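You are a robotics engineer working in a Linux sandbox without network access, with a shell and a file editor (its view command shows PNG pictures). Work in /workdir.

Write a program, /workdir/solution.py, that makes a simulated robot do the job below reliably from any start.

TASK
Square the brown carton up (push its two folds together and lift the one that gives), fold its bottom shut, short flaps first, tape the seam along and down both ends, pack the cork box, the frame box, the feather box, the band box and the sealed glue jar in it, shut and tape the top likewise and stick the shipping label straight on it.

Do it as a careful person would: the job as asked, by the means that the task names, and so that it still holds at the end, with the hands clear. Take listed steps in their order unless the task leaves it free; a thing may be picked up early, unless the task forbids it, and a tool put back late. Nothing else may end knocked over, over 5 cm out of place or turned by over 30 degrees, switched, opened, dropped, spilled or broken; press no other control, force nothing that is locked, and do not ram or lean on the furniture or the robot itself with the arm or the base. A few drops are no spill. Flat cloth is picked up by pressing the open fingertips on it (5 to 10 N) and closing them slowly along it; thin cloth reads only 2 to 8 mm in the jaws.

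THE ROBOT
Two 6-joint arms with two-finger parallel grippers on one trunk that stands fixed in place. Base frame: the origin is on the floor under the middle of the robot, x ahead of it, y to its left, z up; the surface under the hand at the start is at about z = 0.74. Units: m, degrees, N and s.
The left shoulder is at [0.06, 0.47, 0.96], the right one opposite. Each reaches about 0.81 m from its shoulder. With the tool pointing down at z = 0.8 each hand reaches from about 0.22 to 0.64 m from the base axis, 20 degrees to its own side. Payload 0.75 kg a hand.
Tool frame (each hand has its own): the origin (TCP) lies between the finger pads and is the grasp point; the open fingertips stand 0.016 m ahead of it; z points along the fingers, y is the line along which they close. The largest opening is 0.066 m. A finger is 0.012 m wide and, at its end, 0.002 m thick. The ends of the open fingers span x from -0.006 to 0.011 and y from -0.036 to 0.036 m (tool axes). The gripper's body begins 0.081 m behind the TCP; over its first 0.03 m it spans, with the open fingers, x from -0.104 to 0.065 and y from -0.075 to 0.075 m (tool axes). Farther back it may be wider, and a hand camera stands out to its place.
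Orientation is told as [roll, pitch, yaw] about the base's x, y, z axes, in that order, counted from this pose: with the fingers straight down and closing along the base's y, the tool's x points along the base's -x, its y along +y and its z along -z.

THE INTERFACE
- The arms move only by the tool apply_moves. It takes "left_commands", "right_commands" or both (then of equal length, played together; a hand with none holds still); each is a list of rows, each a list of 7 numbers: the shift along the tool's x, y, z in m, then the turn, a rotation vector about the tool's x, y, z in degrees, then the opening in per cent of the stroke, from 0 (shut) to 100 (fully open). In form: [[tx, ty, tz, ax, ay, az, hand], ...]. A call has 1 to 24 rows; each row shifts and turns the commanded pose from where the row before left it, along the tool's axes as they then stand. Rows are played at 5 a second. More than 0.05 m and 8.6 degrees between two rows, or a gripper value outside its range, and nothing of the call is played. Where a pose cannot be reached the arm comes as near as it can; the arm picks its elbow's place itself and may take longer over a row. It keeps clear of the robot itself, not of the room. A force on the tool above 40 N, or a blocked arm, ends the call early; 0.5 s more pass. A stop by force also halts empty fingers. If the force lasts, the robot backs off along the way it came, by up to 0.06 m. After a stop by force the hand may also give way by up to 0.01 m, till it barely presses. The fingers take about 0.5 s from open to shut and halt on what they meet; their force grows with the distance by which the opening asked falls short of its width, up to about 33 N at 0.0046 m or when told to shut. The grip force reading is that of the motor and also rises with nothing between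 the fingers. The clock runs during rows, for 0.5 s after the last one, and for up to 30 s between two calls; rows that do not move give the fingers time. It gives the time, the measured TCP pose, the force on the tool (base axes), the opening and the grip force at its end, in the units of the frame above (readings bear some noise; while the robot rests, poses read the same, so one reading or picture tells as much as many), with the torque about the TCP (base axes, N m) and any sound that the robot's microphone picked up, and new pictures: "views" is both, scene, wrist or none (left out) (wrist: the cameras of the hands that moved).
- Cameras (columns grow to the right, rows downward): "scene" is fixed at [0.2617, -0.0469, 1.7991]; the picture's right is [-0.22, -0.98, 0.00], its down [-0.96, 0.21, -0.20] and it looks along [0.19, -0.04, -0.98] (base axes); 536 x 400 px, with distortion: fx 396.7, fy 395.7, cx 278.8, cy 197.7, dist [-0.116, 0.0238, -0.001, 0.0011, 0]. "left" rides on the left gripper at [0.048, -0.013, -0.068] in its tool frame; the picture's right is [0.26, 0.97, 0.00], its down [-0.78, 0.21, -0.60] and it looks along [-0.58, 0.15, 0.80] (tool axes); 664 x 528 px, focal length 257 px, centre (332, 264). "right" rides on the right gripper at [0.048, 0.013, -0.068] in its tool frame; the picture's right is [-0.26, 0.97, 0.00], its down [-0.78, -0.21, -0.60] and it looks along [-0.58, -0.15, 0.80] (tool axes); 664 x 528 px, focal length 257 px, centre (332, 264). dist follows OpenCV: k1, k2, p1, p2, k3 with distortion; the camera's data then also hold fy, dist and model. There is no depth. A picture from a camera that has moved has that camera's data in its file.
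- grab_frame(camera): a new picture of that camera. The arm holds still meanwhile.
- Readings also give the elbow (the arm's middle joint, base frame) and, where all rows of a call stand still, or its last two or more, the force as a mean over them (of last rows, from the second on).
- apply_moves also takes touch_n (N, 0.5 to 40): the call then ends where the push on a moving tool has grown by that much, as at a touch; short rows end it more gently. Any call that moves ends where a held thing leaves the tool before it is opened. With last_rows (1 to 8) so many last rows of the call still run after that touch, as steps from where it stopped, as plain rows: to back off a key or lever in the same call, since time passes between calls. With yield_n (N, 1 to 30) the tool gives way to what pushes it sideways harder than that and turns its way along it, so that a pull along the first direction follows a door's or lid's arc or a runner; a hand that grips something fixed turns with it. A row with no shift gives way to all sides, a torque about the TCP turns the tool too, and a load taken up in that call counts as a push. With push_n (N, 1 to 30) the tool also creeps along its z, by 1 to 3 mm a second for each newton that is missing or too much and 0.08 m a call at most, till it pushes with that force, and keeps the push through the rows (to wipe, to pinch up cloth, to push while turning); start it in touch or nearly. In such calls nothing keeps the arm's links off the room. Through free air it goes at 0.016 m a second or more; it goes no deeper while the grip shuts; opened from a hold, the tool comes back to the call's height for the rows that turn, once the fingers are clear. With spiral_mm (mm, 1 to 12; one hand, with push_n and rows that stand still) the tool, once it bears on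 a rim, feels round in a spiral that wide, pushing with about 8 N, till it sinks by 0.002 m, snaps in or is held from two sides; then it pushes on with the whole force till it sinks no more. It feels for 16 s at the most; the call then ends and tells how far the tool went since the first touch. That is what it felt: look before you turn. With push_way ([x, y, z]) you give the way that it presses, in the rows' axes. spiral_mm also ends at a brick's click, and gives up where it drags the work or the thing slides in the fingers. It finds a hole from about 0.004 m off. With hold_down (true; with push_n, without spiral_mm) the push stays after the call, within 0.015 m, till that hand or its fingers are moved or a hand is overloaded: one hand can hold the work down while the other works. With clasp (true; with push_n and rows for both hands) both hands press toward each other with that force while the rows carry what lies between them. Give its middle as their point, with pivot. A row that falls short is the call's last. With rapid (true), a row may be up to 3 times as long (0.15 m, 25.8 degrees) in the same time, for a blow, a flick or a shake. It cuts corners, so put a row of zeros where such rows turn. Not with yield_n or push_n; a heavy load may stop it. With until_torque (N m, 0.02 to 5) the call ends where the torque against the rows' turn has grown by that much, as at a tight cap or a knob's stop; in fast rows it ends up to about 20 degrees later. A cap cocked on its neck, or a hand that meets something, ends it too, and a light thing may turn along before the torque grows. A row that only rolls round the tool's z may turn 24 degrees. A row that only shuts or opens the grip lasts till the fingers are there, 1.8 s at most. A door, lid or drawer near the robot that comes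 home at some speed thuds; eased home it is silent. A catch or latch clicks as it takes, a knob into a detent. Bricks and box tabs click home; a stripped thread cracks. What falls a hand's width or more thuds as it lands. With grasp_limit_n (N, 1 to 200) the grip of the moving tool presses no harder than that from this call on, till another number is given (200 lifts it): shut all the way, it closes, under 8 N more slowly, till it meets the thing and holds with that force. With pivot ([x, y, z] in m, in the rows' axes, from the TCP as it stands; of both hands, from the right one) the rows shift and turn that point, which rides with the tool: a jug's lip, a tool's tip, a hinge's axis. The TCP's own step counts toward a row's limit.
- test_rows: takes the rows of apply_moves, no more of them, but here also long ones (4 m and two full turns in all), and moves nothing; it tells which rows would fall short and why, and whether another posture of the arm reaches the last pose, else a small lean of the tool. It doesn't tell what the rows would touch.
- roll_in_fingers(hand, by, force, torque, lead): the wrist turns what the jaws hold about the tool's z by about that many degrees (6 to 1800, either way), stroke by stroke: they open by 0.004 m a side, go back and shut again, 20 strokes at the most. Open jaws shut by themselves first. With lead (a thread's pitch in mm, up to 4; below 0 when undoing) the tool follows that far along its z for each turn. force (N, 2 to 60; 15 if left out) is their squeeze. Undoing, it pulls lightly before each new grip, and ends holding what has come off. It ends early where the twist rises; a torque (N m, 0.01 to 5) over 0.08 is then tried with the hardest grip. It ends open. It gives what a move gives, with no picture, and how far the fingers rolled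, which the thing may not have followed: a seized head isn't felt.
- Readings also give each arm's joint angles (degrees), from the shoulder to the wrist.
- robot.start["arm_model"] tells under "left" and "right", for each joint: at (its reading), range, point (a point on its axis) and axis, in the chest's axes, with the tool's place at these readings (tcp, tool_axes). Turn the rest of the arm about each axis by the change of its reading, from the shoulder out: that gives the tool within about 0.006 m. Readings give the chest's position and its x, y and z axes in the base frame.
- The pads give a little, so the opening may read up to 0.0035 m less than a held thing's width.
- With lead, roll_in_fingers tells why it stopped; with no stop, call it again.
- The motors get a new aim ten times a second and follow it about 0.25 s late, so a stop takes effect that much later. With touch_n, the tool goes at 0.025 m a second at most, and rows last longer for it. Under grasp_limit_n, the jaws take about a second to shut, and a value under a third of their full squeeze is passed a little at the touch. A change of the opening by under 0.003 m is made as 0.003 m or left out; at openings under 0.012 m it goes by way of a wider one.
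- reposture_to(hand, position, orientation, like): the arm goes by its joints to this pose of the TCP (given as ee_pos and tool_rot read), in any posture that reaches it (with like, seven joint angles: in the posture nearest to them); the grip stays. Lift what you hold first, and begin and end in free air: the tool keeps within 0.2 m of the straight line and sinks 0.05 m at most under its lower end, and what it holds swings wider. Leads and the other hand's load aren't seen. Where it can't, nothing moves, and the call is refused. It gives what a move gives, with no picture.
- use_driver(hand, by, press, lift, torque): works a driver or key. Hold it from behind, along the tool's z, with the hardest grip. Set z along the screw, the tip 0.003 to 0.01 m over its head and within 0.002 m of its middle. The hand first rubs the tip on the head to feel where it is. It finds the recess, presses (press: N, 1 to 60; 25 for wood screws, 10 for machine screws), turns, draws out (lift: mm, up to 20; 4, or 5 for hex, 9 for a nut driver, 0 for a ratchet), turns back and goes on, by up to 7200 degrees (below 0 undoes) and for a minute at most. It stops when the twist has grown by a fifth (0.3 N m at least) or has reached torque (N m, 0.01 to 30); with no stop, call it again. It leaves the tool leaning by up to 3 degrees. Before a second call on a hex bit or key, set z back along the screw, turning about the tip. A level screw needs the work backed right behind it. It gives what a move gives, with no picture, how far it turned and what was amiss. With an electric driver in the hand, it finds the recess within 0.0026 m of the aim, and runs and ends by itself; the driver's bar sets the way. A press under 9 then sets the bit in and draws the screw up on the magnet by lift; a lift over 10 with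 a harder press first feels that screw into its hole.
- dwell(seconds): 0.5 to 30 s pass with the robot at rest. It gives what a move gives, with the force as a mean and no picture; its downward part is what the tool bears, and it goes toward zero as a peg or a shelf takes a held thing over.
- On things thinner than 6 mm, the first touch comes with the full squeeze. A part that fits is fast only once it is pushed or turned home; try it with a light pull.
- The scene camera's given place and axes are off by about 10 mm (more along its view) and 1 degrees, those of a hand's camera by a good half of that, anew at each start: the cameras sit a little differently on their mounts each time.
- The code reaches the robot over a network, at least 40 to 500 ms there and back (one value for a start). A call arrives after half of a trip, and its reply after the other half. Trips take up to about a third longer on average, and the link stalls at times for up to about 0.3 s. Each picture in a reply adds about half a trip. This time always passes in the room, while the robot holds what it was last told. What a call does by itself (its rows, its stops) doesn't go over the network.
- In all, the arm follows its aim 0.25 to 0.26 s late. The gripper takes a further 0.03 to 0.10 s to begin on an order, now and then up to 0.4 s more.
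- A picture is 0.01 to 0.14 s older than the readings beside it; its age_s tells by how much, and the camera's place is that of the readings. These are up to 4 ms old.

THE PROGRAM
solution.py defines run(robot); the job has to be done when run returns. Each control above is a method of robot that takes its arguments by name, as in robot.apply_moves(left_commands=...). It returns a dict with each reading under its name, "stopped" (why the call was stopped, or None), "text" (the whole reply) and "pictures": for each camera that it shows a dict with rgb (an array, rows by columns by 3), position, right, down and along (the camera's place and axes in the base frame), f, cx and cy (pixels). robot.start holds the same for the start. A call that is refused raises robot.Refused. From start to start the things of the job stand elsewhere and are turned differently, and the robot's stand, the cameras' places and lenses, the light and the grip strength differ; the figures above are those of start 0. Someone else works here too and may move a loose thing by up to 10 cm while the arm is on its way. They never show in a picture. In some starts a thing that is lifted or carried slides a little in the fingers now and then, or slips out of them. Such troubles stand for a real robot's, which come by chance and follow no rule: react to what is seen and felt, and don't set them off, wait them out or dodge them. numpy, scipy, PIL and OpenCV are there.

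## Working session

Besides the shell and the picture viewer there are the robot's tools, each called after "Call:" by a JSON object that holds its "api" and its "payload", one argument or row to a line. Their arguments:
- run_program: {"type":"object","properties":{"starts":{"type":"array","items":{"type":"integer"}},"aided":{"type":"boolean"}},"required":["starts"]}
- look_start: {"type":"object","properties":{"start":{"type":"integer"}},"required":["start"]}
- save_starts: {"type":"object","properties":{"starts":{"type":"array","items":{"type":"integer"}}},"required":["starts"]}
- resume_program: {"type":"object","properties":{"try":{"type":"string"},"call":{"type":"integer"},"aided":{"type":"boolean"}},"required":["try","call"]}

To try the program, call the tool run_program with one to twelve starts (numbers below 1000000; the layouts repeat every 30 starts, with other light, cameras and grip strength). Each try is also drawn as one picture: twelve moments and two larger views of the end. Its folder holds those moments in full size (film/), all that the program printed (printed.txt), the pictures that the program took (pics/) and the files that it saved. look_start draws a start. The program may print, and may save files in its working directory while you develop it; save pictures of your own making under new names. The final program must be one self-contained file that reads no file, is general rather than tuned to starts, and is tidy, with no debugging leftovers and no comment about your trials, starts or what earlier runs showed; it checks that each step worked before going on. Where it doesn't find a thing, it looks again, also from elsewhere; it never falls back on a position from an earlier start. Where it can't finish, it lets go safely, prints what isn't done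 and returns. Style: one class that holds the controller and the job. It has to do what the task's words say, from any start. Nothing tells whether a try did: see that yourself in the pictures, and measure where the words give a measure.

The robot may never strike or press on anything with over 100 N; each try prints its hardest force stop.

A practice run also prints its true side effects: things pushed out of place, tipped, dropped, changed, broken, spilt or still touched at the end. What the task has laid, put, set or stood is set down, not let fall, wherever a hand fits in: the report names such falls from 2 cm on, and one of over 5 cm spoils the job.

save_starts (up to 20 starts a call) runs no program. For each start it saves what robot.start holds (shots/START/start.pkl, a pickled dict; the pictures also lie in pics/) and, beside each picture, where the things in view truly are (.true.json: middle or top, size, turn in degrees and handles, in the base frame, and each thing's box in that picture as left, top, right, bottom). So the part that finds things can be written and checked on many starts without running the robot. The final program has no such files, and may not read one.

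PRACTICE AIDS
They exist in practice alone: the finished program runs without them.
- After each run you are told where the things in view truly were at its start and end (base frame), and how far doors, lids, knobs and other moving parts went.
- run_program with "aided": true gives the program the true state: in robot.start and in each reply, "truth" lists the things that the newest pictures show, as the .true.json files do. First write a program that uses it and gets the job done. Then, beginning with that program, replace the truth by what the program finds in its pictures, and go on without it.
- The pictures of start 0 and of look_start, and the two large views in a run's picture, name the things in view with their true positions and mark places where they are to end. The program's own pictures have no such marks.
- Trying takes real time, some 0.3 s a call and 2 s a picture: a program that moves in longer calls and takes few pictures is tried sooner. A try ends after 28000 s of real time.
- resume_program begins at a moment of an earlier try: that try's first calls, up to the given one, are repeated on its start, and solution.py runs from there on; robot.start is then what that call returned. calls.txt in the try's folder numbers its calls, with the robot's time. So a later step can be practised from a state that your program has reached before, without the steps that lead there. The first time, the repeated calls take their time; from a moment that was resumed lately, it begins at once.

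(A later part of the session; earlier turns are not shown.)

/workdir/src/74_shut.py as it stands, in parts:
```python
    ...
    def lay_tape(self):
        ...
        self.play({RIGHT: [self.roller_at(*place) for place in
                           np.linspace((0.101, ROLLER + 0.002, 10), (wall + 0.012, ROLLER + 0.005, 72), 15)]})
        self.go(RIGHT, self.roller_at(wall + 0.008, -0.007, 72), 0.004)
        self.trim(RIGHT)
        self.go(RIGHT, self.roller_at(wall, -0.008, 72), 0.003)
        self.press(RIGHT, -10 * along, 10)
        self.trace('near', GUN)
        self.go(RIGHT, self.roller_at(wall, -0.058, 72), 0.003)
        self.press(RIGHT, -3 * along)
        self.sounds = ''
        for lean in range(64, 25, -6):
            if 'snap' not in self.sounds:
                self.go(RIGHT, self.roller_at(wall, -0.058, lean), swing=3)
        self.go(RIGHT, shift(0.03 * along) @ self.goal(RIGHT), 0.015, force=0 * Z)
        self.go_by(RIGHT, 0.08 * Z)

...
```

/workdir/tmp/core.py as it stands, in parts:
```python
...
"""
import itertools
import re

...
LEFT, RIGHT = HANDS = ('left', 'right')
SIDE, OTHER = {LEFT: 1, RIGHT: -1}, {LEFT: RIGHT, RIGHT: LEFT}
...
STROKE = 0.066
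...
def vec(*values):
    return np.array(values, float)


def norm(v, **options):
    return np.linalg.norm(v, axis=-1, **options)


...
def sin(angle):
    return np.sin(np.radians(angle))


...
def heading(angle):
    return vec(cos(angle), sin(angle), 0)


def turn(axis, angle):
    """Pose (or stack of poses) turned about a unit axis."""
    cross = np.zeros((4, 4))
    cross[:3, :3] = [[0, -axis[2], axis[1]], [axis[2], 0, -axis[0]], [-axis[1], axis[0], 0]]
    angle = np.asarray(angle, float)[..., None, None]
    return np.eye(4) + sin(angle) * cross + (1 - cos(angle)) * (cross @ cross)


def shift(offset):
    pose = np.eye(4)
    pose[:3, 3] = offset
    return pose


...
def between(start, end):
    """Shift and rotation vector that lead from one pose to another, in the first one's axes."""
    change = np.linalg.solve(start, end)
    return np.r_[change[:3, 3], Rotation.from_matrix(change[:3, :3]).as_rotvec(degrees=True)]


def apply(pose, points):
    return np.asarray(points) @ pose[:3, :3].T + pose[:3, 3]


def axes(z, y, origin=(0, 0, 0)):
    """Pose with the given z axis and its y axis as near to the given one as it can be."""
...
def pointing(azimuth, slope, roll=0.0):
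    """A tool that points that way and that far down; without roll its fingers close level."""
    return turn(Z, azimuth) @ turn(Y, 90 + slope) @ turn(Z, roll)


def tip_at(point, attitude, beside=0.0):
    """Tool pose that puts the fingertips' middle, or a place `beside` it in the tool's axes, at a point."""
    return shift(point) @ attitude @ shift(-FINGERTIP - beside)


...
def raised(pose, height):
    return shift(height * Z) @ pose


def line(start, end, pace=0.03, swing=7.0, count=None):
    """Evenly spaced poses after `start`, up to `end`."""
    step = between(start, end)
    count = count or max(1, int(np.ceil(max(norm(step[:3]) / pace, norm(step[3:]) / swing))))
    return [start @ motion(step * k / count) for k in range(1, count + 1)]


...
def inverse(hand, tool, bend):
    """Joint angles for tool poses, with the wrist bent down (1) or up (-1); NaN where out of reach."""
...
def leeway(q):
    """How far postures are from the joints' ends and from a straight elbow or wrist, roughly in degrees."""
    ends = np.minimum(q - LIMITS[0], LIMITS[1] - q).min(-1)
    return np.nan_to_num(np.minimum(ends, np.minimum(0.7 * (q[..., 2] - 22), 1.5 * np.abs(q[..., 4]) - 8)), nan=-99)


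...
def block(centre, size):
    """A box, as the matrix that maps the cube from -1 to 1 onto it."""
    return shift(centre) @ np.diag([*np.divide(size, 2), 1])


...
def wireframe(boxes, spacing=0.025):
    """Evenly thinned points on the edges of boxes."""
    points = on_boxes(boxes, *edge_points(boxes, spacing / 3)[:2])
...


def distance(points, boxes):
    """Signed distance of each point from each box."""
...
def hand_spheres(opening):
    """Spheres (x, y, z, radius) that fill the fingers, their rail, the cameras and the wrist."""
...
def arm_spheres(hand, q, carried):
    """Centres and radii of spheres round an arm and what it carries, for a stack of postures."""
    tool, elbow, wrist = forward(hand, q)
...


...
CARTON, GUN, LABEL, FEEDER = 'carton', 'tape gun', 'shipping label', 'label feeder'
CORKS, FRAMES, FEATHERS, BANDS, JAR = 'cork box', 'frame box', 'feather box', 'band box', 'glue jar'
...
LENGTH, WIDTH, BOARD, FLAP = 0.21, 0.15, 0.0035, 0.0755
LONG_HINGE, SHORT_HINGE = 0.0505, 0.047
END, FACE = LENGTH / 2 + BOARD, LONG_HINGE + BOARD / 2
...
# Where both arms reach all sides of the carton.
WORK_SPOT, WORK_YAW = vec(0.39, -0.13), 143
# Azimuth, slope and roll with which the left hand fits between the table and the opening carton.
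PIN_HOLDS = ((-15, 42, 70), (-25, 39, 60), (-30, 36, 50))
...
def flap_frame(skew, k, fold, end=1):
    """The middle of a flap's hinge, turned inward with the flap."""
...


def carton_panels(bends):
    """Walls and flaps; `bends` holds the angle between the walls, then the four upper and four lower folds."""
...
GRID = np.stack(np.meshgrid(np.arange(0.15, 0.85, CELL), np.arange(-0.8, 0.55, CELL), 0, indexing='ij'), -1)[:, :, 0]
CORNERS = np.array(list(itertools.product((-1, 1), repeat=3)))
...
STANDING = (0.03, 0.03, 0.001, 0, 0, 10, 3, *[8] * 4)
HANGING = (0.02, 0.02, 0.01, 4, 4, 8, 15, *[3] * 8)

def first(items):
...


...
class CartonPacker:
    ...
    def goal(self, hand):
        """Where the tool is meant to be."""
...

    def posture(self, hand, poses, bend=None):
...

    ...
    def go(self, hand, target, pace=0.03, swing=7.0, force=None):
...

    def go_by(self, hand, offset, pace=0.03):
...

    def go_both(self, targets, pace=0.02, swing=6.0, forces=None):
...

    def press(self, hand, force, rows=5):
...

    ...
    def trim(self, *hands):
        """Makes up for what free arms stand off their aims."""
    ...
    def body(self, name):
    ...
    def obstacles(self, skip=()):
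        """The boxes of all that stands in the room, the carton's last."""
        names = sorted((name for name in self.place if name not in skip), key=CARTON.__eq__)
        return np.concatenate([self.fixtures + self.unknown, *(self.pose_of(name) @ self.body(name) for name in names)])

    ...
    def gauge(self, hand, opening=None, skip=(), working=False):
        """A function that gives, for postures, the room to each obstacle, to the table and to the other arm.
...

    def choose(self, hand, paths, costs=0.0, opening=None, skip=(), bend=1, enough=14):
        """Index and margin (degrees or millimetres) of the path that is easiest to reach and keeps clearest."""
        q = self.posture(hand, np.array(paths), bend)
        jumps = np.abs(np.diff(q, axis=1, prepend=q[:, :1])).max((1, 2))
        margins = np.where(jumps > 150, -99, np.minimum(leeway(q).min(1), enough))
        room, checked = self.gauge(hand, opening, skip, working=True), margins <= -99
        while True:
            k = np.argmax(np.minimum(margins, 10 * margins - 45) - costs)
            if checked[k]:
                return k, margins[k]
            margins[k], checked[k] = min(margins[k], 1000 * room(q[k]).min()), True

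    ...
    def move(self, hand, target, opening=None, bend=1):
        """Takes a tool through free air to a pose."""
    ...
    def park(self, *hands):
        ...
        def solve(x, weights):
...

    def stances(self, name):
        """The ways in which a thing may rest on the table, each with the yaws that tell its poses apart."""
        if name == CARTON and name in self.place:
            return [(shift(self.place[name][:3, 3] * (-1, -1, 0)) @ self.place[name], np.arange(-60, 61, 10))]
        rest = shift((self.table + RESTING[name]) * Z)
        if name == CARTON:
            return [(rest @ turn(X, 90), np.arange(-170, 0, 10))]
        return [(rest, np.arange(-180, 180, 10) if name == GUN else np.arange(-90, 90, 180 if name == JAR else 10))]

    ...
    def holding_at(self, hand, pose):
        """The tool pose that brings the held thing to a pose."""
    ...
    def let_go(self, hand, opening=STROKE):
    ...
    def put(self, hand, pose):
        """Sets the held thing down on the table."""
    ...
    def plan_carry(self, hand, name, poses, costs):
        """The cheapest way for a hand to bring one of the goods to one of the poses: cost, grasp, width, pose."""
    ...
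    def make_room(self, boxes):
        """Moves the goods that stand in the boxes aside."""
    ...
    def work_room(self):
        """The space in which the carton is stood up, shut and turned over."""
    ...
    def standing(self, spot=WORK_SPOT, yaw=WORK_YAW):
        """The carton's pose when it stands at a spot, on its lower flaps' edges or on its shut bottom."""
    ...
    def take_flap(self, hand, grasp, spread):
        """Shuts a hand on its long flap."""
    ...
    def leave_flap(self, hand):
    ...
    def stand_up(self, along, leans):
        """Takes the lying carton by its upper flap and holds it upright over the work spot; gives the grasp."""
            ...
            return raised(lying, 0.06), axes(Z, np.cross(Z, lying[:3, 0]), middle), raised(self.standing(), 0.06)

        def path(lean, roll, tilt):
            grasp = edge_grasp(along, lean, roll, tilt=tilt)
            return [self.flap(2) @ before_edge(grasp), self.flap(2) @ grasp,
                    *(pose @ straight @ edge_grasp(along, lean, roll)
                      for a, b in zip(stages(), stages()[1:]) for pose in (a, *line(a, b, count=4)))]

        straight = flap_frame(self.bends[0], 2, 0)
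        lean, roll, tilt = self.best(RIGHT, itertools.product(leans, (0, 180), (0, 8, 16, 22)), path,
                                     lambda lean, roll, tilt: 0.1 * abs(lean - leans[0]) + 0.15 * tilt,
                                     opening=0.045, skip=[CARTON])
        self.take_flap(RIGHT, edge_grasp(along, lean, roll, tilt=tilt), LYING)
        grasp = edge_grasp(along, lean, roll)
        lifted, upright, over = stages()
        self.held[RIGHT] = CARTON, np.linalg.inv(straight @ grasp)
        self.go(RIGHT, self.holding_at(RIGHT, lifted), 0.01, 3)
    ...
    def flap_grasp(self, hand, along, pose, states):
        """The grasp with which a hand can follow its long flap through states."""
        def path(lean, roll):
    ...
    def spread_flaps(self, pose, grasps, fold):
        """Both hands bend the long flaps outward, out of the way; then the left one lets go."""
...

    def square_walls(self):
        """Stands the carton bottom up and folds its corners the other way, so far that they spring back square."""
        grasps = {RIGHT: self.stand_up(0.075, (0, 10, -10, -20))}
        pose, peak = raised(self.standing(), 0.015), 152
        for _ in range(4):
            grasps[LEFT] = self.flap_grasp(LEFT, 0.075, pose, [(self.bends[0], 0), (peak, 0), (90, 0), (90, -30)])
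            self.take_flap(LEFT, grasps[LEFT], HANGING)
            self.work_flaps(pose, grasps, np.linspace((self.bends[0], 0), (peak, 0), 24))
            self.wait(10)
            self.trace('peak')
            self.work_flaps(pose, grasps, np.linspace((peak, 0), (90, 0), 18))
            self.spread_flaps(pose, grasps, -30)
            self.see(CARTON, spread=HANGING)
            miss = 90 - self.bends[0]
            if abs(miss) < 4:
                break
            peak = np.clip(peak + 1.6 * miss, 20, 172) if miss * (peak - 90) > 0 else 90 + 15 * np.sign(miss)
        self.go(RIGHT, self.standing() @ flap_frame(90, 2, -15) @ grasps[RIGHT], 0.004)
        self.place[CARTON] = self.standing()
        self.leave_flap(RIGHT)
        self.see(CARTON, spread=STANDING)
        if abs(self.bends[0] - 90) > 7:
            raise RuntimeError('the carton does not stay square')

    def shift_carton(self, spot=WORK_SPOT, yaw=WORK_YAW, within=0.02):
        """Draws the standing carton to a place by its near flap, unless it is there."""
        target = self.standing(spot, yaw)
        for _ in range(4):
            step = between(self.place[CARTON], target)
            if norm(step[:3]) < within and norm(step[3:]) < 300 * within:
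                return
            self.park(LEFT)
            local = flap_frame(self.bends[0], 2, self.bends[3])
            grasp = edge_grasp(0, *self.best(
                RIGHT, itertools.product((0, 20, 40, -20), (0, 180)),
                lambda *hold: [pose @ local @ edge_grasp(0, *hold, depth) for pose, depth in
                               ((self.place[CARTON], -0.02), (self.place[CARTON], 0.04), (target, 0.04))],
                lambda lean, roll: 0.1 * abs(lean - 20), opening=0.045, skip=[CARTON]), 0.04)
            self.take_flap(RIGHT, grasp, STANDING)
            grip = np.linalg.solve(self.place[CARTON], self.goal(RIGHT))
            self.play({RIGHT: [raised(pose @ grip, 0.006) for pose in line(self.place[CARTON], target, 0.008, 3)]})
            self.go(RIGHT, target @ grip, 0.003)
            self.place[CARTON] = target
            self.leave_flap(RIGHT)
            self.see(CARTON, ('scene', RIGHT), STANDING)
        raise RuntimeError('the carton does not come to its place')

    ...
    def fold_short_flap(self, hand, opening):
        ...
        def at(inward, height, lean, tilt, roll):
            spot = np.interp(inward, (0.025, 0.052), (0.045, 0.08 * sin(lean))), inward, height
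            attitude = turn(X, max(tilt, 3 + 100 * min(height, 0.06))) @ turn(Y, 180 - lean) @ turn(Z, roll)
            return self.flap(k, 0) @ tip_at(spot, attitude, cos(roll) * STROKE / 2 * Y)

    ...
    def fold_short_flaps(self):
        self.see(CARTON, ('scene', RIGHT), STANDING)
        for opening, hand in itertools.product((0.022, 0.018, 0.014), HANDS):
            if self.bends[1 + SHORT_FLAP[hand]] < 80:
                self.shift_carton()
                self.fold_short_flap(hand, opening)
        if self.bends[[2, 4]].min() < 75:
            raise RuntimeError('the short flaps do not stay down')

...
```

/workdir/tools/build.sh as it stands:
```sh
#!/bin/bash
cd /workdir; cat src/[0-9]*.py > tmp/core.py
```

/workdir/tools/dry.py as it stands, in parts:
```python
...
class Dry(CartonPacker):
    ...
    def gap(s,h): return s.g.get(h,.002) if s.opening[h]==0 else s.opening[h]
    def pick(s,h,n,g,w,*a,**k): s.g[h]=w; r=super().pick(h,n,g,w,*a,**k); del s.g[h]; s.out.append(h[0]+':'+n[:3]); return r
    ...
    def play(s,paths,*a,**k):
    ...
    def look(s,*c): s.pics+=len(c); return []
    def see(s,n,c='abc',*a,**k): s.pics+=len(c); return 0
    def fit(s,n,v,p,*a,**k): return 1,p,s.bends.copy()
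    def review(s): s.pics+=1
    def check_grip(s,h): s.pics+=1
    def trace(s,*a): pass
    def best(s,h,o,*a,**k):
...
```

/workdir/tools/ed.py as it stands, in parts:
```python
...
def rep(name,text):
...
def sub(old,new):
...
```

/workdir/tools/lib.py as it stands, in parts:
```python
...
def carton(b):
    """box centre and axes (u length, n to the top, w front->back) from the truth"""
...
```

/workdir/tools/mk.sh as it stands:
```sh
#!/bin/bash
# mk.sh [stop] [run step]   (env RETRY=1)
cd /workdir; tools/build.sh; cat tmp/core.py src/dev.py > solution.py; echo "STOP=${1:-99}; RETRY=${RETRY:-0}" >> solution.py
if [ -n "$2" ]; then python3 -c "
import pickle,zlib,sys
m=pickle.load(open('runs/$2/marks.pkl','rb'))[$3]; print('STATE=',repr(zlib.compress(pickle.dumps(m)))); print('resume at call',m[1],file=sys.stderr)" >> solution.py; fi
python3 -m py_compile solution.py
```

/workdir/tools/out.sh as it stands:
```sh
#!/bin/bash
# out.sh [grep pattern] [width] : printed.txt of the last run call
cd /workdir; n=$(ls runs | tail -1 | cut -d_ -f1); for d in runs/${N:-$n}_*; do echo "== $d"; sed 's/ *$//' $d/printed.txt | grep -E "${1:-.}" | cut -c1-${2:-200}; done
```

```bash
cd /workdir; cat > src/76_pack.py <<'EOF'

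    # ------------------------------------------------------------------ turning over and packing

    def tip_over(self):
        """Both hands clasp the upturned carton by its ends and lay it on its side."""
        def holds(pose, gap=0.0):
            return {hand: pose @ tip_at((-side * (END + gap), 0.038, -0.025), axes(side * X, side * vec(0, -1, -0.3)))
                    for hand, side in SIDE.items()}

        def carry(poses, push=18):
            poses = np.array(poses)
            self.play(holds(poses), {hand: side * push * poses[-1, :3, 0] for hand, side in SIDE.items()})

        def tipped(angle):
            spot = shift((*WORK_SPOT, 0)) @ shift((0.03 + 0.04 * angle / 90) * X)
            return spot @ self.resting(turn(Z, TIPPING_YAW) @ turn(X, 180 - angle))

        self.make_room(self.work_room())
        for hand, pose in holds(self.place[CARTON], 0.035).items():
            self.move(hand, pose, 0.053, -SIDE[hand])
        if self.see(CARTON) > 0.015:
            return
        start = self.place[CARTON]
        self.go_both(holds(start, 0.012))
        self.trim(*HANDS)
        self.go_both(holds(start), 0.003)
        carry([start] * 5)
        carry([raised(pose, 0.005) for pose in line(start, tipped(0), 0.006, 2)])
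        self.trace('clasp')
        carry([*(raised(tipped(angle), min(0.008 + angle / 1000, 0.015)) for angle in range(0, 91, 3)),
               *line(raised(tipped(90), 0.015), tipped(90), 0.004)])
        self.place[CARTON] = tipped(90)
        self.trace('tipped')
        carry([tipped(90)] * 5, 0)
        self.go_both(holds(tipped(90), 0.025), 0.006)
        self.go_both(holds(raised(tipped(90), 0.12), 0.03))
        self.park(*HANDS)
        self.see(CARTON, ('scene',))

    def turn_over(self):
        """Turns the carton the right way up in two quarter turns, and spreads its long flaps."""
        if self.bends[1] > 45:
            self.place[CARTON] = self.place[CARTON] @ turn(Y, 180)
            self.bends = np.repeat([180 - self.bends[0], 0, 90], [1, 4, 4])
        for _ in range(3):
            if self.place[CARTON][2, 2] < -0.5:
                self.tip_over()
        grasps, pose = {RIGHT: self.stand_up(0, (40, 30, 50, 20, 0, -20, -40))}, raised(self.standing(), 0.015)
        grasps[LEFT] = self.flap_grasp(LEFT, 0.04, pose, [(90, 0), (90, -58)])
        self.take_flap(LEFT, grasps[LEFT], HANGING)
        self.spread_flaps(pose, grasps, -58)
        self.set_down(self.standing(PACKING_SPOT, PACKING_YAW), grasps[RIGHT])
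        if self.bends[[1, 3]].max() > -22:
            raise RuntimeError('the long flaps do not stay spread')

    def slot(self, name, height=0.0):
        """The pose of one of the goods at a height over its place in the carton; it leans so that the hand fits in."""
        x, y, layer, yaw = SLOTS[name]
        x *= np.interp(height, (0.05, 0.09), (1, 0.3))
        floor = BOARD / 2 - SHORT_HINGE + layer + self.size[name][2] / 2
        return self.place[CARTON] @ shift((x, y, floor + height)) @ turn(Y, -170 * x) @ turn(Z, yaw)

    def packing_grasps(self, name):
        """The grasp with which the right hand gets one of the goods to its place, for each of its like sides."""
        _, y, _, yaw = SLOTS[name]
        azimuth = 90 * np.sign(y) - yaw

        def grasp(slope, depth, beyond):
            return tip_at((self.size[name][2] / 2 - depth) * Z + beyond * heading(azimuth), pointing(azimuth, slope))

        options = itertools.product((76, 72, 68, 64), (0.019, 0.016, 0.013), (0.002,) if name == JAR else (0.003, 0.009))
        hold = self.best(RIGHT, options, lambda *hold: [self.slot(name, up) @ grasp(*hold) for up in (0, 0.02, 0.05, 0.18)],
                         lambda slope, depth, beyond: 200 * (beyond - 2 * depth), skip=[name], opening=0.06, enough=7)
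        return turn(Z, np.arange(0, 360, 20 if name == JAR else 180)) @ grasp(*hold)

    def stow(self, name):
        """Sets the held thing down in the carton."""
        self.move(RIGHT, self.holding_at(RIGHT, self.slot(name, 0.18)))
        self.see(CARTON, ('scene', RIGHT), STANDING)
        self.go(RIGHT, self.holding_at(RIGHT, self.slot(name, 0.17)))
        self.go(RIGHT, self.holding_at(RIGHT, self.slot(name, 0.09)), 0.015)
        self.check_grip(RIGHT)
        self.trim(RIGHT)
        way = [self.holding_at(RIGHT, self.slot(name, height)) for height in np.linspace(0.09, 0, 19)]
        self.play({RIGHT: way})
        self.trace('down', name)
        self.let_go(RIGHT, self.gap(RIGHT) + 0.009)
        self.play({RIGHT: way[::-1]})
        self.packed.append(name)
        self.trace('fit %.2f' % self.fit(name, self.look('scene', RIGHT), self.slot(name), INSIDE)[0], name)
        self.go_by(RIGHT, 0.1 * Z)

    def pack(self, name):
        """Packs one of the goods; one that the right hand cannot take as it lies is brought nearer first."""
        self.shift_carton(PACKING_SPOT, PACKING_YAW, 0.03)
        grasps = self.packing_grasps(name)
        width = self.size[name][0 if SLOTS[name][3] == 0 else 1]
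        for _ in range(6):
            self.review()
            margins = self.margins(RIGHT, self.place[name] @ grasps, [name, LEFT])
            if margins.max() < 3:
                if not self.ferry(name, vec(0.36, 0.02), [], grasps):
                    break
                continue
            self.park(LEFT)
            if self.pick(RIGHT, name, grasps[margins.argmax()], width):
                self.held[RIGHT] = name, np.linalg.inv(grasps[0])
                return self.stow(name)
        raise RuntimeError(f'the {name} cannot be taken to the carton')
EOF
cat > src/90_run.py <<'EOF'

    def steps(self):
        return [('find the things', self.survey), ('open the carton', self.open_carton),
                ('square the carton up', self.square_walls), ('fold the short bottom flaps', self.fold_short_flaps),
                ('shut and tape the bottom', self.seal), ('turn the carton over', self.turn_over),
                *((f'pack the {name}', functools.partial(self.pack, name)) for name in SLOTS),
                ('fold the short top flaps', self.fold_short_flaps), ('shut and tape the top', self.seal)]
EOF
cat > tmp/e.py <<'EOF'
import sys; sys.path.insert(0,'tools')
from ed import *
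sub("import itertools\n","import functools\nimport itertools\n")
sub("WORK_SPOT, WORK_YAW = vec(0.39, -0.13), 143\n",'''WORK_SPOT, WORK_YAW, TIPPING_YAW = vec(0.39, -0.13), 143, -55
# Where the right hand reaches into it both ways round, and each thing's place in it: x, y, layer and yaw.
PACKING_SPOT, PACKING_YAW = vec(0.38, -0.19), 100
SLOTS = {CORKS: (-0.032, -0.027, 0, 90), FEATHERS: (0.03, -0.025, 0, 90), BANDS: (-0.033, 0.046, 0, 0),
         JAR: (0.024, 0.047, 0, 0), FRAMES: (0, -0.022, 0.029, 90)}
''')
sub("HANGING = (","INSIDE = (0.01, 0.01, 0.003, 3, 5, 10)\nHANGING = (")
sub("(0.045, 0.08 * sin(lean))","(0.056, 0.08 * sin(lean))")
sub("(0.022, 0.018, 0.014)","(0.021, 0.018, 0.014)")
sub("straight = flap_frame(self.bends[0], 2, 0)","straight = flap_frame(self.bends[0], 2, self.bends[3])")
sub('''        self.go(RIGHT, self.standing() @ flap_frame(90, 2, -15) @ grasps[RIGHT], 0.004)
        self.place[CARTON] = self.standing()
        self.leave_flap(RIGHT)
        self.see(CARTON, spread=STANDING)
''','''        self.set_down(self.standing(), grasps[RIGHT])
''')
sub('''    def square_walls(self):''','''    def set_down(self, pose, grasp):
        """The right hand draws the carton by its near flap to a pose, just clear of the table, and lets go."""
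        grip = flap_frame(self.bends[0], 2, self.bends[3]) @ grasp
        self.play({RIGHT: [raised(between @ grip, 0.008) for between in line(self.place[CARTON], pose, 0.008, 3)]})
        self.go(RIGHT, pose @ grip, 0.003)
        self.place[CARTON] = pose
        self.leave_flap(RIGHT)
        self.see(CARTON, ('scene', RIGHT), STANDING)

    def square_walls(self):'''.replace('between','stage'))
sub('''            grip = np.linalg.solve(self.place[CARTON], self.goal(RIGHT))
            self.play({RIGHT: [raised(pose @ grip, 0.006) for pose in line(self.place[CARTON], target, 0.008, 3)]})
            self.go(RIGHT, target @ grip, 0.003)
            self.place[CARTON] = target
            self.leave_flap(RIGHT)
            self.see(CARTON, ('scene', RIGHT), STANDING)
''','''            self.set_down(target, grasp)
''')
sub('''    def stances(self, name):''','''    def resting(self, attitude):
        """The carton's pose when it rests on the table over the origin."""
        corners = [apply(box, CORNERS) for box in attitude @ self.body(CARTON)]
        return raised(attitude, self.table - np.min(corners, (0, 1))[2])

    def stances(self, name):''')
sub('''    def choose(self, hand''','''    def margins(self, hand, poses, skip):
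        """The margin (degrees or millimetres) with which an open hand can come down on each of many poses."""
        q = self.posture(hand, np.array([poses, raised(poses, 0.07)]), 1)
        margins, room = np.minimum(leeway(q).min(0), 20), self.gauge(hand, STROKE, skip, working=True)
        for k in zip(*np.nonzero(margins > 0)):
            margins[k] = min(margins[k], 1000 * room(q[(slice(None), *k)]).min())
        return margins

    def choose(self, hand''')
rep('ferry','''
    def ferry(self, name, spot, keep_out, onward=None):
        """Moves one of the goods to the free place nearest to a spot; tells whether there was a way.

        With `onward` grasps, it has to be a place from which the right hand can take it with one of them.
        """
        for _ in range(4):
            cells = GRID[::4, ::4].reshape(-1, 3)
            cells = cells[(norm(cells[:, :2] - spot) < (1 if onward is None else 0.16)) & (cells[:, 0] < 0.62)]
            rest = (self.table + self.size[name][2] / 2) * Z
            boxes, poses, costs = np.array([*self.obstacles([name]), *keep_out]), [], []
            for yaw in range(0, 360, 30):
                points = cells[:, None] + rest + wireframe(turn(Z, yaw) @ self.body(name))
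                room = distance(points, boxes).min((1, 2))
                inside = (points[..., 0].min(1) > self.edges[0]) & (points[..., 1].max(1) < self.edges[1])
                for cell, spare in zip(cells[inside & (room > 0.008)], room[inside & (room > 0.008)]):
                    poses.append(shift(cell + rest) @ turn(Z, yaw))
                    costs.append(40 * norm(cell[:2] - spot) - 200 * min(spare, 0.03))
            poses, costs = np.reshape(poses, (-1, 4, 4)), np.array(costs)
            if onward is not None:
                suited = self.margins(RIGHT, poses[:, None] @ onward[::len(onward) // 2], [name, LEFT]).max(1) > 9
                poses, costs = poses[suited], costs[suited]
            plans = {hand: self.plan_carry(hand, name, poses, costs) for hand in HANDS}
            hand = min(plans, key=lambda hand: plans[hand][0])
            _, grasp, width, pose = plans[hand]
            if grasp is None:
                return False
            self.park(OTHER[hand])
            if self.pick(hand, name, grasp, width):
                self.put(hand, pose)
                return True
        raise RuntimeError(f'the {name} cannot be picked up')
''')
sub("names = sorted((name for name in self.place if name not in skip), key=CARTON.__eq__)","names = sorted((name for name in self.place if name not in (*skip, *self.packed)), key=CARTON.__eq__)")
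EOF
python3 tmp/e.py; tools/build.sh; V=2 FN=stand_up W=2500 python3 tools/dry.py 5 12 0
```

```text
0 0s c191 p68 (0.39,-0.13,-37) ERR RuntimeError('the right arm cannot reach') turn_over:1696 tip_over:1669 move:793
```

```bash
cd /workdir; cat > tmp/t.py <<'EOF'
import sys; sys.path.insert(0,'tmp')
from core import *
np.set_printoptions(precision=0,suppress=True,linewidth=200)
def hold(pose,hand,gap,pitch=0):
    side=SIDE[hand]; return pose @ tip_at((-side * (END + gap), 0.038, -0.025), axes(side * X, side * vec(0, -1, -0.3))@turn(Y,pitch))
for x,y,yaw in ((.401,-.134,143),(.39,-.13,143),(.41,-.13,146),(.38,-.13,140),(.39,-.13,135),(.40,-.15,135)):
  for pitch in (0,10):
    p=shift((x,y,.868))@turn(Z,yaw-180)@turn(X,180)
    print(x,y,yaw,pitch,[(h[0],g,round(float(leeway(inverse(h,hold(p,h,g,pitch),-SIDE[h]))))) for h in HANDS for g in (0,.012,.02)],inverse(LEFT,hold(p,LEFT,0,pitch),-1),inverse(RIGHT,hold(p,RIGHT,0,pitch),1))
EOF
python3 tmp/t.py
```

```text
0.401 -0.134 143 0 [('l', 0, 25), ('l', 0.012, 26), ('l', 0.02, 26), ('r', 0, -3), ('r', 0.012, -6), ('r', 0.02, -10)] [ 82.  45.  96.  53. -64. -47.] [  11.   72.   37.   73.  129. -132.]
0.401 -0.134 143 10 [('l', 0, 29), ('l', 0.012, 30), ('l', 0.02, 30), ('r', 0, 4), ('r', 0.012, 2), ('r', 0.02, 1)] [ 83.  41.  94.  65. -55. -57.] [  10.   64.   47.   63.  122. -139.]
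0.39 -0.13 143 0 [('l', 0, 25), ('l', 0.012, 26), ('l', 0.02, 27), ('r', 0, -2), ('r', 0.012, -3), ('r', 0.02, -5)] [ 84.  45.  97.  54. -65. -47.] [  11.   68.   45.   71.  128. -137.]
0.39 -0.13 143 10 [('l', 0, 29), ('l', 0.012, 30), ('l', 0.02, 31), ('r', 0, 6), ('r', 0.012, 4), ('r', 0.02, 3)] [ 84.  41.  95.  66. -56. -57.] [  11.   61.   53.   62.  120. -142.]
0.41 -0.13 146 0 [('l', 0, 24), ('l', 0.012, 24), ('l', 0.02, 25), ('r', 0, -99), ('r', 0.012, -99), ('r', 0.02, -99)] [ 83.  46.  93.  56. -64. -50.] [12. nan nan nan nan nan]
0.41 -0.13 146 10 [('l', 0, 27), ('l', 0.012, 28), ('l', 0.02, 29), ('r', 0, -4), ('r', 0.012, -99), ('r', 0.02, -99)] [ 83.  43.  91.  69. -56. -60.] [  12.   74.   27.   69.  128. -128.]
0.38 -0.13 140 0 [('l', 0, 27), ('l', 0.012, 28), ('l', 0.02, 29), ('r', 0, 3), ('r', 0.012, 1), ('r', 0.02, 0)] [ 84.  43. 101.  50. -65. -43.] [  11.   62.   58.   68.  123. -144.]
0.38 -0.13 140 10 [('l', 0, 31), ('l', 0.012, 32), ('l', 0.02, 33), ('r', 0, 10), ('r', 0.012, 9), ('r', 0.02, 8)] [ 84.  39.  99.  62. -55. -54.] [  10.   55.   64.   61.  116. -146.]
0.39 -0.13 135 0 [('l', 0, 29), ('l', 0.012, 30), ('l', 0.02, 31), ('r', 0, 7), ('r', 0.012, 5), ('r', 0.02, 4)] [ 80.  41. 106.  39. -63. -37.] [   9.   59.   64.   68.  119. -146.]
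0.39 -0.13 135 10 [('l', 0, 34), ('l', 0.012, 35), ('l', 0.02, 35), ('r', 0, 14), ('r', 0.012, 13), ('r', 0.02, 12)] [ 81.  36. 105.  51. -52. -47.] [   9.   53.   70.   62.  112. -148.]
0.4 -0.15 135 0 [('l', 0, 27), ('l', 0.012, 28), ('l', 0.02, 29), ('r', 0, 4), ('r', 0.012, 3), ('r', 0.02, 2)] [ 79.  43. 100.  40. -60. -39.] [   7.   61.   61.   67.  122. -145.]
0.4 -0.15 135 10 [('l', 0, 31), ('l', 0.012, 32), ('l', 0.02, 33), ('r', 0, 12), ('r', 0.012, 10), ('r', 0.02, 9)] [ 80.  39.  99.  52. -50. -49.] [   6.   54.   67.   61.  114. -148.]
```

```bash
cd /workdir; cat > tmp/e.py <<'EOF'
import sys; sys.path.insert(0,'tools')
from ed import *
rep('tip_over','''
    def clasp(self, way, pitch, push):
        """Both hands clasp the upturned carton by its ends and lead it through poses."""
        def holds(pose, gap=0.0):
            return {hand: pose @ tip_at((-side * (END + gap), 0.038, -0.025),
                                        axes(side * X, side * vec(0, -1, -0.3)) @ turn(Y, pitch))
                    for hand, side in SIDE.items()}

        def carry(poses, force):
            self.play(holds(np.array(poses)), {hand: side * force * poses[-1][:3, 0] for hand, side in SIDE.items()})

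        for hand, pose in holds(self.place[CARTON], 0.03).items():
            self.move(hand, pose, 0.053, -SIDE[hand])
        if self.see(CARTON) > 0.015:
            return
        start = self.place[CARTON]
        self.go_both(holds(start, 0.012))
        self.trim(*HANDS)
        self.go_both(holds(start), 0.003)
        carry([start] * 5, push)
        carry(line(start, way[0], 0.006, 2), push)
        self.trace('clasp')
        carry(way, push)
        carry([way[-1]] * 5, 0)
        self.place[CARTON] = way[-1]
        self.go_both(holds(way[-1], 0.03), 0.006)
        self.see(CARTON)

    def tip_over(self):
        """Lays the upturned carton on its side, after turning it to where the hands can grip its ends squarely."""
        def tipped(angle, lift=0.0):
            spot = vec(*WORK_SPOT, lift) + (0.02 + 0.05 * angle / 90) * X
            return shift(spot) @ self.resting(turn(Z, TIPPING_YAW) @ turn(X, 180 - angle))

        step = between(self.place[CARTON], tipped(0))
        if norm(step[:3]) > 0.04 or norm(step[3:]) > 6:
            self.clasp([tipped(0)], 30, 8)
        else:
            self.clasp([*(tipped(angle, min(0.006 + angle / 1000, 0.015)) for angle in range(0, 91, 3)),
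                        *(tipped(90, lift) for lift in (0.011, 0.007, 0.003, 0))], 0, 18)
''')
sub('''        for _ in range(3):
            if self.place[CARTON][2, 2] < -0.5:
                self.tip_over()
''','''        self.make_room(self.work_room())
        for _ in range(6):
            if self.place[CARTON][2, 2] < -0.5:
                self.tip_over()
        self.park(LEFT)
''')
EOF
python3 tmp/e.py; tools/build.sh; V=2 FN=stand_up W=2500 python3 tools/dry.py 5 12 0
```

```text
0 1s c209 p77 (0.41,-0.13,-55) LEE carry:1661 r -99 [ 8. nan nan nan nan nan] ERR RuntimeError('the right arm cannot reach') turn_over:1701 tip_over:1690 clasp:1674 carry:1661 play:28 play:579
```

```bash
cd /workdir; cat >> tmp/t.py <<'EOF'
print()
B=carton_panels(np.repeat([90,0,90],[1,4,4]))
def resting(a): return raised(a,.742-np.min([apply(b,CORNERS) for b in a@B],(0,1))[2])
R=[]
for x0,x1,y,yaw in itertools.product((.38,.4,.42),(.38,.4,.42,.44),(-.1,-.13,-.16),(-55,-65,-75)):
    P=np.array([shift((x0+(x1-x0)*a/90,y,0))@resting(turn(Z,yaw)@turn(X,180-a)) for a in range(0,91,15)])
    l=[min(leeway(inverse(h,hold(P,h,g),-SIDE[h])).min() for g in (-.02,.03)) for h in HANDS]
    c,r=arm_spheres(LEFT,np.nan_to_num(inverse(LEFT,hold(P,LEFT,.03),-1)),hand_spheres(.053)); st=1e3*(distance(c,block((0,0,.796),(.36,1.2,.062))[None])[...,0]-r).min()
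    xm=np.min([apply(b,CORNERS) for b in P[-1]@B],(0,1))[0]
    R.append((-min(*l,st),x0,x1,y,yaw,np.round(l),round(st),round(xm,3)))
for r in sorted(R,key=first)[:25]: print(*r[1:])
EOF
python3 tmp/t.py | tail -26
```

```text
0.4 0.38 -0.16 -65 [23. 13.] 37 0.222
0.42 0.38 -0.16 -65 [23. 13.] 43 0.222
0.4 0.38 -0.13 -65 [25. 13.] 37 0.222
0.42 0.38 -0.13 -65 [25. 13.] 43 0.222
0.38 0.38 -0.1 -65 [27. 12.] 28 0.222
0.4 0.38 -0.1 -65 [27. 12.] 37 0.222
0.42 0.38 -0.1 -65 [27. 12.] 43 0.222
0.38 0.38 -0.13 -65 [25. 12.] 28 0.222
0.42 0.38 -0.1 -75 [25. 11.] 80 0.232
0.42 0.4 -0.1 -75 [24. 11.] 80 0.252
0.42 0.42 -0.1 -75 [23. 11.] 80 0.272
0.42 0.44 -0.1 -75 [21. 11.] 80 0.292
0.42 0.38 -0.13 -75 [23. 11.] 80 0.232
0.42 0.4 -0.13 -75 [22. 11.] 80 0.252
0.42 0.42 -0.13 -75 [21. 11.] 80 0.272
0.42 0.44 -0.13 -75 [19. 11.] 80 0.292
0.38 0.38 -0.16 -65 [23. 11.] 28 0.222
0.42 0.38 -0.16 -75 [21. 10.] 80 0.232
0.42 0.4 -0.16 -75 [20. 10.] 80 0.252
0.42 0.42 -0.16 -75 [18. 10.] 80 0.272
0.42 0.44 -0.16 -75 [17. 10.] 80 0.292
0.38 0.4 -0.16 -65 [22. 10.] 28 0.242
0.4 0.4 -0.16 -65 [22. 10.] 37 0.242
0.42 0.4 -0.16 -65 [22. 10.] 49 0.242
0.38 0.4 -0.13 -65 [24. 10.] 28 0.242
```

```bash
cd /workdir; cat > tmp/e.py <<'EOF'
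import sys; sys.path.insert(0,'tools')
from ed import *
sub("143, -55","143, -72")
sub('''            spot = vec(*WORK_SPOT, lift) + (0.02 + 0.05 * angle / 90) * X
            return shift(spot) @ self.resting(''','''            return shift(vec(*WORK_SPOT, lift) + 0.03 * X) @ self.resting(''')
EOF
python3 tmp/e.py; tools/build.sh; V=2 FN=stand_up W=2500 python3 tools/dry.py 5 12 0
```

```text
right (0, 0, 16) lee 16@7 [ 39.  41.  44.   0.  95. -69.] room 34@1 box 0,-46
right (0, 0, 22) lee 16@7 [ 39.  41.  44.   0.  95. -69.] room 44@1 box 0,-46
right (0, 0, 8) lee 16@7 [ 39.  41.  44.   0.  95. -69.] room 24@0 box 0,-46
right (0, 0, 0) lee 16@7 [ 39.  41.  44.   0.  95. -69.] room -8@0 box 0,-46
0 13s c526 p203 (0.39,-0.13,143) (0,0,8) (30,180) (68,0.019,0.003) l:cor r:cor (68,0.019,0.009) l:fea r:fea (64,0.019,0.003) l:ban r:ban (64,0.019,0.002) l:glu r:glu (76,0.019,0.003) l:fra r:fra (0,180) (20,0) (28,0,0) (20,180) (20,0,0) (1,) (1,) HIT fold_long_flaps:1562 r -20 -7 HIT fold_long_flaps:1564 r -20 -7 r:tap (125,45) HIT lay_tape:1631 r -10 -19 HIT lay_tape:1632 r -10 -19
```

```bash
cd /workdir; grep -n -A32 "^def tape" tools/lib.py | cut -c1-260 | tail -14; grep -n -B6 -A3 snap runs/060_start0/printed.txt | cut -c1-200; grep -l snap runs/0[45]*/printed.txt
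```

```text
379-    for l in (55,45,40,35,30):
380-        b.go(R_,*at(E+r,-0.058,l),w=3); gshow(b,l)
381-        if 'snap' in b.last['text']: break
382-    b.force[R_]=0*Z; b.by(R_,0.03*t); b.by(R_,0.08*Z); press(b,L,0*Z); b.by(L,0.04*Z-0.08*c); clook(b)
383-def clasp_pose(C,Rc,h,e,k,d=0.02,gap=0):
384-    u,n,w=Rc.T; s=1 if h==L else -1
385-    R=frame(-s*u*np.cos(np.radians(e))+n*np.sin(np.radians(e)),k*s*w)
386-    return tip(C+s*u*(0.1085+gap+0.005*abs(np.sin(np.radians(e))))+d*n,R)
387-def flip_path(C,th,Cf,thf,C1,th1,sg,e0=45,e1=40):
388-    ax=lambda th,r:(lambda u,n:np.column_stack([u,n,np.cross(u,n)]))(hd(th),rot(hd(th),r)@-Z)
389-    K=[(*C,th,0,e0),(*(C+0.03*Z),th,0,e0-5),(*(C+0.09*Z-.02*X),th-10,0,25),(*Cf,thf,0,5),(*Cf,thf,sg*180,-5),(*(C1+.08*Z),th1-5,sg*180,-20),(*(C1+.03*Z),th1,sg*180,-e1),(*C1,th1,sg*180,-e1)]; K=np.array(K); P=[K[0]]
390-    for a,c in zip(K,K[1:]):
391-        n=int(np.ceil(max(np.linalg.norm(c[:3]-a[:3])/0.008,np.abs(c-a)[3:].max()/3.5))); P+=list(np.linspace(a,c,n+1)[1:])
392-    return [(p[:3],ax(p[3],p[4]),p[5]) for p in P]
34-281  cmd 295,-25,863 meas-cmd 2,-5,-3 true-meas -7,-1,2 slip 1,-1,-1 dq -1,0,-0,1,1,1 F -6,4,-1 M [0.28, 0.55, -0.36] g 21.8 
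35-281  C 403,-79,868 yaw 154 nz -90 sq 88 lb=94 fb=90 bb=90 rb=91 ft=3 FL 7,-6,24 FR -6,4,-1
36-283 55 cmd 295,-25,863 meas-cmd 2,-2,-1 true-meas -7,-1,3 slip 0,-1,-2 dq -0,0,0,0,0,1 F -2,8,-6 M [0.23, 0.1, -0.13] g 21.8 
37-284 45 cmd 295,-25,863 meas-cmd 0,-2,0 true-meas -5,-1,5 slip 0,-0,-1 dq -0,-0,-0,0,1,1 F -2,8,-6 M [0.2, 0.12, -0.14] g 21.8 
38-285 40 cmd 295,-25,863 meas-cmd -0,-0,1 true-meas -6,-1,6 slip -0,-0,-1 dq 0,0,-0,-0,1,1 F -1,8,-5 M [0.06, 0.13, -0.15] g 21.8 
39-286 35 cmd 295,-25,863 meas-cmd -2,2,1 true-meas -5,-3,7 slip 0,-1,-1 dq 0,-0,-0,-0,0,2 F -0,10,-5 M [0.25, 0.22, -0.19] g 21.8 
40:NOTE 287 ['heard: snap']
41-287 30 cmd 295,-25,863 meas-cmd -4,3,1 true-meas -5,-1,7 slip -0,-0,-2 dq 0,-0,-0,0,0,1 F -2,8,-4 M [0.09, 0.38, -0.33] g 21.8 
42-292 look  C 403,-79,868 yaw 154 nz -90 sq 88 lb=94 fb=90 bb=90 rb=91 ft=2 FL 7,-6,-2 FR 0,1,-8
43-306 look  C 416,-55,868 yaw 150 nz -90 sq 88 lb=94 fb=90 bb=90 rb=91 FL 5,-3,2 FR -1,-5,-0
runs/044_start0/printed.txt
runs/048_start0/printed.txt
runs/049_start0/printed.txt
runs/053_start0/printed.txt
runs/054_start0/printed.txt
runs/058_start0/printed.txt
```

```bash
cd /workdir; sed -i 's/, 72)/, 61)/g' src/74_shut.py; cat > tmp/e.py <<'EOF'
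import sys; sys.path.insert(0,'tools')
from ed import *
sub('''        self.press(RIGHT, -3 * along)
''','')
sub("range(64, 25, -6)","range(44, 15, -4)")
EOF
python3 tmp/e.py; tools/build.sh; W=700 python3 tools/dry.py 3 12 | sed 's/HIT fold_long_flaps:15[0-9]* r -[0-9]* -7//g'
```

```text
0 13s c526 p203 (0.39,-0.13,143)   r:tap l:cor r:cor l:fea r:fea l:ban r:ban l:glu r:glu l:fra r:fra r:tap
1 13s c545 p210 (0.39,-0.13,143)   r:tap l:cor r:cor l:fea r:fea l:ban r:ban l:glu r:glu l:fra r:fra r:tap
2 13s c547 p210 (0.39,-0.13,143)   r:tap l:cor r:cor l:fea r:fea l:ban r:ban l:glu r:glu l:fra r:fra r:tap
3 9s c377 p151 (0.38,-0.19,100)   r:tap l:cor r:cor l:fea r:fea l:ban r:ban r:glu ERR RuntimeError('the frame box cannot be taken to the carton') pack:1762
4 13s c527 p203 (0.39,-0.13,143)   r:tap l:cor r:cor l:fea r:fea l:ban r:ban l:glu r:glu l:fra r:fra r:tap
5 11s c513 p196 (0.39,-0.13,143)   r:tap l:cor r:cor l:fea r:fea l:ban r:ban l:glu r:glu l:fra r:fra r:tap
6 6s c344 p133 (0.38,-0.19,100)   r:tap HIT carry:1660 l -11 -16 l:cor r:cor l:fea r:fea ERR RuntimeError('the band box cannot be taken to the carton') pack:1762
7 10s c509 p196 (0.39,-0.13,143)   r:tap HIT clasp:1676 r -12 -50 l:cor r:cor l:fea r:fea l:ban r:ban l:glu r:glu l:fra r:fra r:tap
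8 13s c527 p203 (0.39,-0.13,143)   r:tap l:cor r:cor l:fea r:fea l:ban r:ban l:glu r:glu l:fra r:fra r:tap
9 10s c507 p196 (0.39,-0.13,143)   r:tap l:cor r:cor l:fea r:fea l:ban r:ban r:glu l:fra r:fra r:tap
10 11s c526 p203 (0.39,-0.13,143)   r:tap l:cor r:cor l:fea r:fea l:ban r:ban l:glu r:glu l:fra r:fra r:tap
11 14s c512 p196 (0.39,-0.13,143)   r:tap HIT carry:1660 r -11 -50 HIT clasp:1676 r -13 -37 l:cor r:cor l:fea r:fea l:ban r:ban l:glu r:glu l:fra r:fra r:tap
12 10s c502 p196 (0.39,-0.13,143)   r:tap l:cor r:cor r:fea l:ban r:ban l:glu r:glu r:fra r:tap
13 13s c511 p196 (0.39,-0.13,143)   r:tap l:cor r:cor l:fea r:fea l:ban r:ban l:glu r:glu l:fra r:fra r:tap
14 11s c512 p196 (0.39,-0.13,143)   r:tap l:cor r:cor l:fea r:fea l:ban r:ban l:glu r:glu l:fra r:fra r:tap
15 12s c522 p203 (0.39,-0.13,143)   r:tap l:cor r:cor l:fea r:fea l:ban r:ban l:glu r:glu r:fra r:tap
16 11s c526 p203 (0.39,-0.13,143)   r:tap l:cor r:cor l:fea r:fea l:ban r:ban l:glu r:glu l:fra r:fra r:tap
17 11s c512 p196 (0.39,-0.13,143)   r:tap l:cor r:cor l:fea r:fea l:ban r:ban l:glu r:glu l:fra r:fra r:tap
18 13s c509 p196 (0.39,-0.13,143)   r:tap l:cor r:cor l:fea r:fea l:ban r:ban l:glu r:glu l:fra r:fra r:tap
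19 11s c485 p184 (0.39,-0.13,143)   r:tap r:cor l:fea r:fea l:ban r:ban l:glu r:glu l:fra r:fra r:tap
20 16s c508 p196 (0.39,-0.13,143)   r:tap l:cor r:cor l:fea r:fea l:ban r:ban l:glu r:glu l:fra r:fra r:tap
21 14s c528 p203 (0.39,-0.13,143)   r:tap l:cor r:cor l:fea r:fea l:ban r:ban l:glu r:glu l:fra r:fra r:tap
22 15s c530 p203 (0.39,-0.13,143)   r:tap l:cor r:cor l:fea r:fea l:ban r:ban l:glu r:glu l:fra r:fra r:tap
23 13s c526 p203 (0.39,-0.13,143)   r:tap l:cor r:cor l:fea r:fea l:ban r:ban l:glu r:glu r:fra r:tap
24 9s c488 p189 (0.39,-0.13,143)   r:tap l:cor r:cor l:fea r:fea r:ban r:glu l:fra r:fra r:tap
25 13s c493 p189 (0.39,-0.13,143)   r:tap r:cor l:fea r:fea l:ban r:ban l:glu r:glu l:fra r:fra r:tap
26 12s c514 p196 (0.39,-0.13,143)   r:tap l:cor r:cor l:fea r:fea l:ban r:ban r:glu l:fra r:fra r:tap
27 10s c523 p203 (0.39,-0.13,143)   r:tap l:cor r:cor l:fea r:fea l:ban r:ban r:glu l:fra r:fra r:tap
28 14s c510 p196 (0.39,-0.13,143)   r:tap l:cor r:cor l:fea r:fea l:ban r:ban l:glu r:glu l:fra r:fra r:tap
29 9s c516 p203 (0.39,-0.13,143)   r:tap l:cor r:cor l:fea r:fea l:ban r:ban r:glu l:fra r:fra r:tap
```

```bash
cd /workdir; tools/mk.sh 99 083_start0 5
```

```text
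resume at call 299
```

Call:
{"api": "resume_program", "payload": {
  "try": "083_start0",
  "call": 299,
  "aided": true
}}

```text
start 0: the program ran to its end; ended at 881 s after 55 calls; force stops 0; side effects: order carton back top is still touched; order carton front top is still touched; picture: runs/084_start0/film.png
truly, at the start (base frame, m): brown carton middle [0.39, -0.174, 0.742], turned -68.0 degrees; cork box middle [0.325, 0.031, 0.753], turned 174.0 degrees; brown carton inside top [0.348, -0.191, 0.818], turned -68.0 degrees; frame box middle [0.448, 0.032, 0.76], turned 171.0 degrees; feather box middle [0.336, 0.216, 0.755], turned 150.0 degrees; band box middle [0.481, 0.24, 0.754], turned 179.0 degrees; sealed glue jar middle [0.467, 0.149, 0.759], turned -27.0 degrees; shipping label middle [0.568, 0.125, 0.815], turned -110.0 degrees; brown carton left bottom flap middle [0.3, -0.178, 0.748], turned to 0.0 degrees (shut 90.0, open 0.0); brown carton left wall middle [0.378, -0.146, 0.748], turned to 2.0 degrees (shut 90.0, open 0.0); brown carton front bottom flap middle [0.307, -0.208, 0.742], turned to 0.0 degrees (shut 90.0, open 0.0); brown carton left top flap middle [0.457, -0.115, 0.748], turned to 0.0 degrees (shut 90.0, open 0.0); brown carton front top flap middle [0.472, -0.141, 0.742], turned to 0.0 degrees (shut 90.0, open 0.0); brown carton back bottom flap middle [0.363, -0.347, 0.751], turned to 0.0 degrees (shut 90.0, open 0.0); brown carton back wall middle [0.446, -0.313, 0.751], turned to 178.0 degrees (shut 90.0, open 0.0); label feeder middle [0.593, 0.116, 0.777], turned -110.0 degrees
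truly, at the end (base frame, m): brown carton middle [0.43, -0.066, 0.804], turned -37.0 degrees; cork box middle [0.325, 0.122, 0.753], turned -29.0 degrees; brown carton inside top [0.383, -0.127, 0.759], turned -37.0 degrees; frame box middle [0.448, 0.032, 0.76], turned 171.0 degrees; feather box middle [0.336, 0.216, 0.755], turned 150.0 degrees; band box middle [0.481, 0.24, 0.754], turned 179.0 degrees; sealed glue jar middle [0.467, 0.149, 0.759], turned -27.0 degrees; shipping label middle [0.568, 0.125, 0.815], turned -110.0 degrees; brown carton back top flap middle [0.327, -0.21, 0.885], turned to -37.7 degrees (shut 90.0, open 0.0); brown carton front top flap middle [0.445, -0.046, 0.883], turned to -41.2 degrees (shut 90.0, open 0.0); brown carton back wall middle [0.341, -0.191, 0.804], turned to 92.1 degrees (shut 90.0, open 0.0); brown carton left top flap middle [0.301, -0.064, 0.889], turned to -0.1 degrees (shut 90.0, open 0.0); brown carton right top flap middle [0.471, -0.194, 0.888], turned to -0.0 degrees (shut 90.0, open 0.0); brown carton left wall middle [0.3, -0.064, 0.804], turned to 87.9 degrees (shut 90.0, open 0.0); brown carton back bottom flap middle [0.364, -0.161, 0.753], turned to 90.1 degrees (shut 90.0, open 0.0); brown carton front bottom flap middle [0.406, -0.096, 0.753], turned to 90.2 degrees (shut 90.0, open 0.0)
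truly, parts that move: brown carton left bottom flap turns from 90 (shut) to 0 (open) degrees: 0 at the start, -0.2 to 149.3 on the way, 89.9 at the end; brown carton left wall turns from 90 (shut) to 0 (open) degrees: 2 at the start, 2 to 135 on the way, 87.9 at the end; brown carton front bottom flap turns from 90 (shut) to 0 (open) degrees: 0 at the start, -28.5 to 90.4 on the way, 90.2 at the end; brown carton left top flap turns from 90 (shut) to 0 (open) degrees: 0 at the start, -0.1 to 0 on the way, -0.1 at the end; brown carton front top flap turns from 90 (shut) to 0 (open) degrees: 0 at the start, -41.2 to 6.7 on the way, -41.2 at the end; brown carton back bottom flap turns from 90 (shut) to 0 (open) degrees: 0 at the start, -26.2 to 90.3 on the way, 90.1 at the end; brown carton back wall turns from 90 (shut) to 0 (open) degrees: 178 at the start, 45 to 178 on the way, 92.1 at the end; brown carton right bottom flap turns from 90 (shut) to 0 (open) degrees: 1.4 at the start, -14.3 to 145.8 on the way, 89.9 at the end
```

```bash
cd /workdir; tools/out.sh . 200
```

```text
== runs/084_start0
STEP 5 turn the carton over call 299 11:08:47 cpu 0 pics 0
  309 see carto sh0.65 x1 d2 at 401,-134,869/143 nz-90 err -2,1,0/-0.5 sq 88(93) lb90 rb90 bb90
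  314 clasp at 428,-132,869/111 nz-90 err -29,-1,0/31.2 sq 88(93) rb90 lb90 bb90 l e3,-1,-2 F-1,6,-5 r e3,-6,1 F10,-12,-3
  318 see carto sh0.75 x1 d7 at 427,-130,869/110 nz-90 err -1,1,-0/-0.2 sq 88(93) rb90 lb90 bb90
  321 see carto sh0.73 x1 d1 at 427,-130,869/110 nz-90 err -1,1,-0/-0.6 sq 88(93) lb90 rb90 bb90 fb90
  326 clasp at 421,-132,874/110 nz-90 err 4,3,-6/-0.4 sq 88(93) rb90 lb90 bb90 fb90 l e1,-1,-2 F-2,9,-6 r e1,-1,0 F11,-14,-5
  331 see carto sh0.81 x1 d1 at 423,-130,821/108 nz-0 err -3,0,-0/-0.0 sq 88(93) lb90 rb90 bb90 fb90
  338 see carto sh0.89 x1 d4 at 423,-130,821/108 nz0 err -2,-3,-1/-0.3 sq 88(95) bb90 rb90
  350 see carto sh0.74 x1 d9 at 388,-133,804/-37 nz87 err -1,1,1/-1.0 sq 88(93) bb90 bt-3
  NOTE 354 ["right hand out of reach, approached as far as the arm can: row 11 (row 11: the arm can't take that pose from this posture; short by 0.005 m and 2.0 degrees)"]
ERR 354 RuntimeError('a pose is out of reach') ['turn_over:1704', 'spread_flaps:1421', 'work_flaps:1406', 'play:589', 'send:615']
END 11:10:52 cpu 5 pics 17
```

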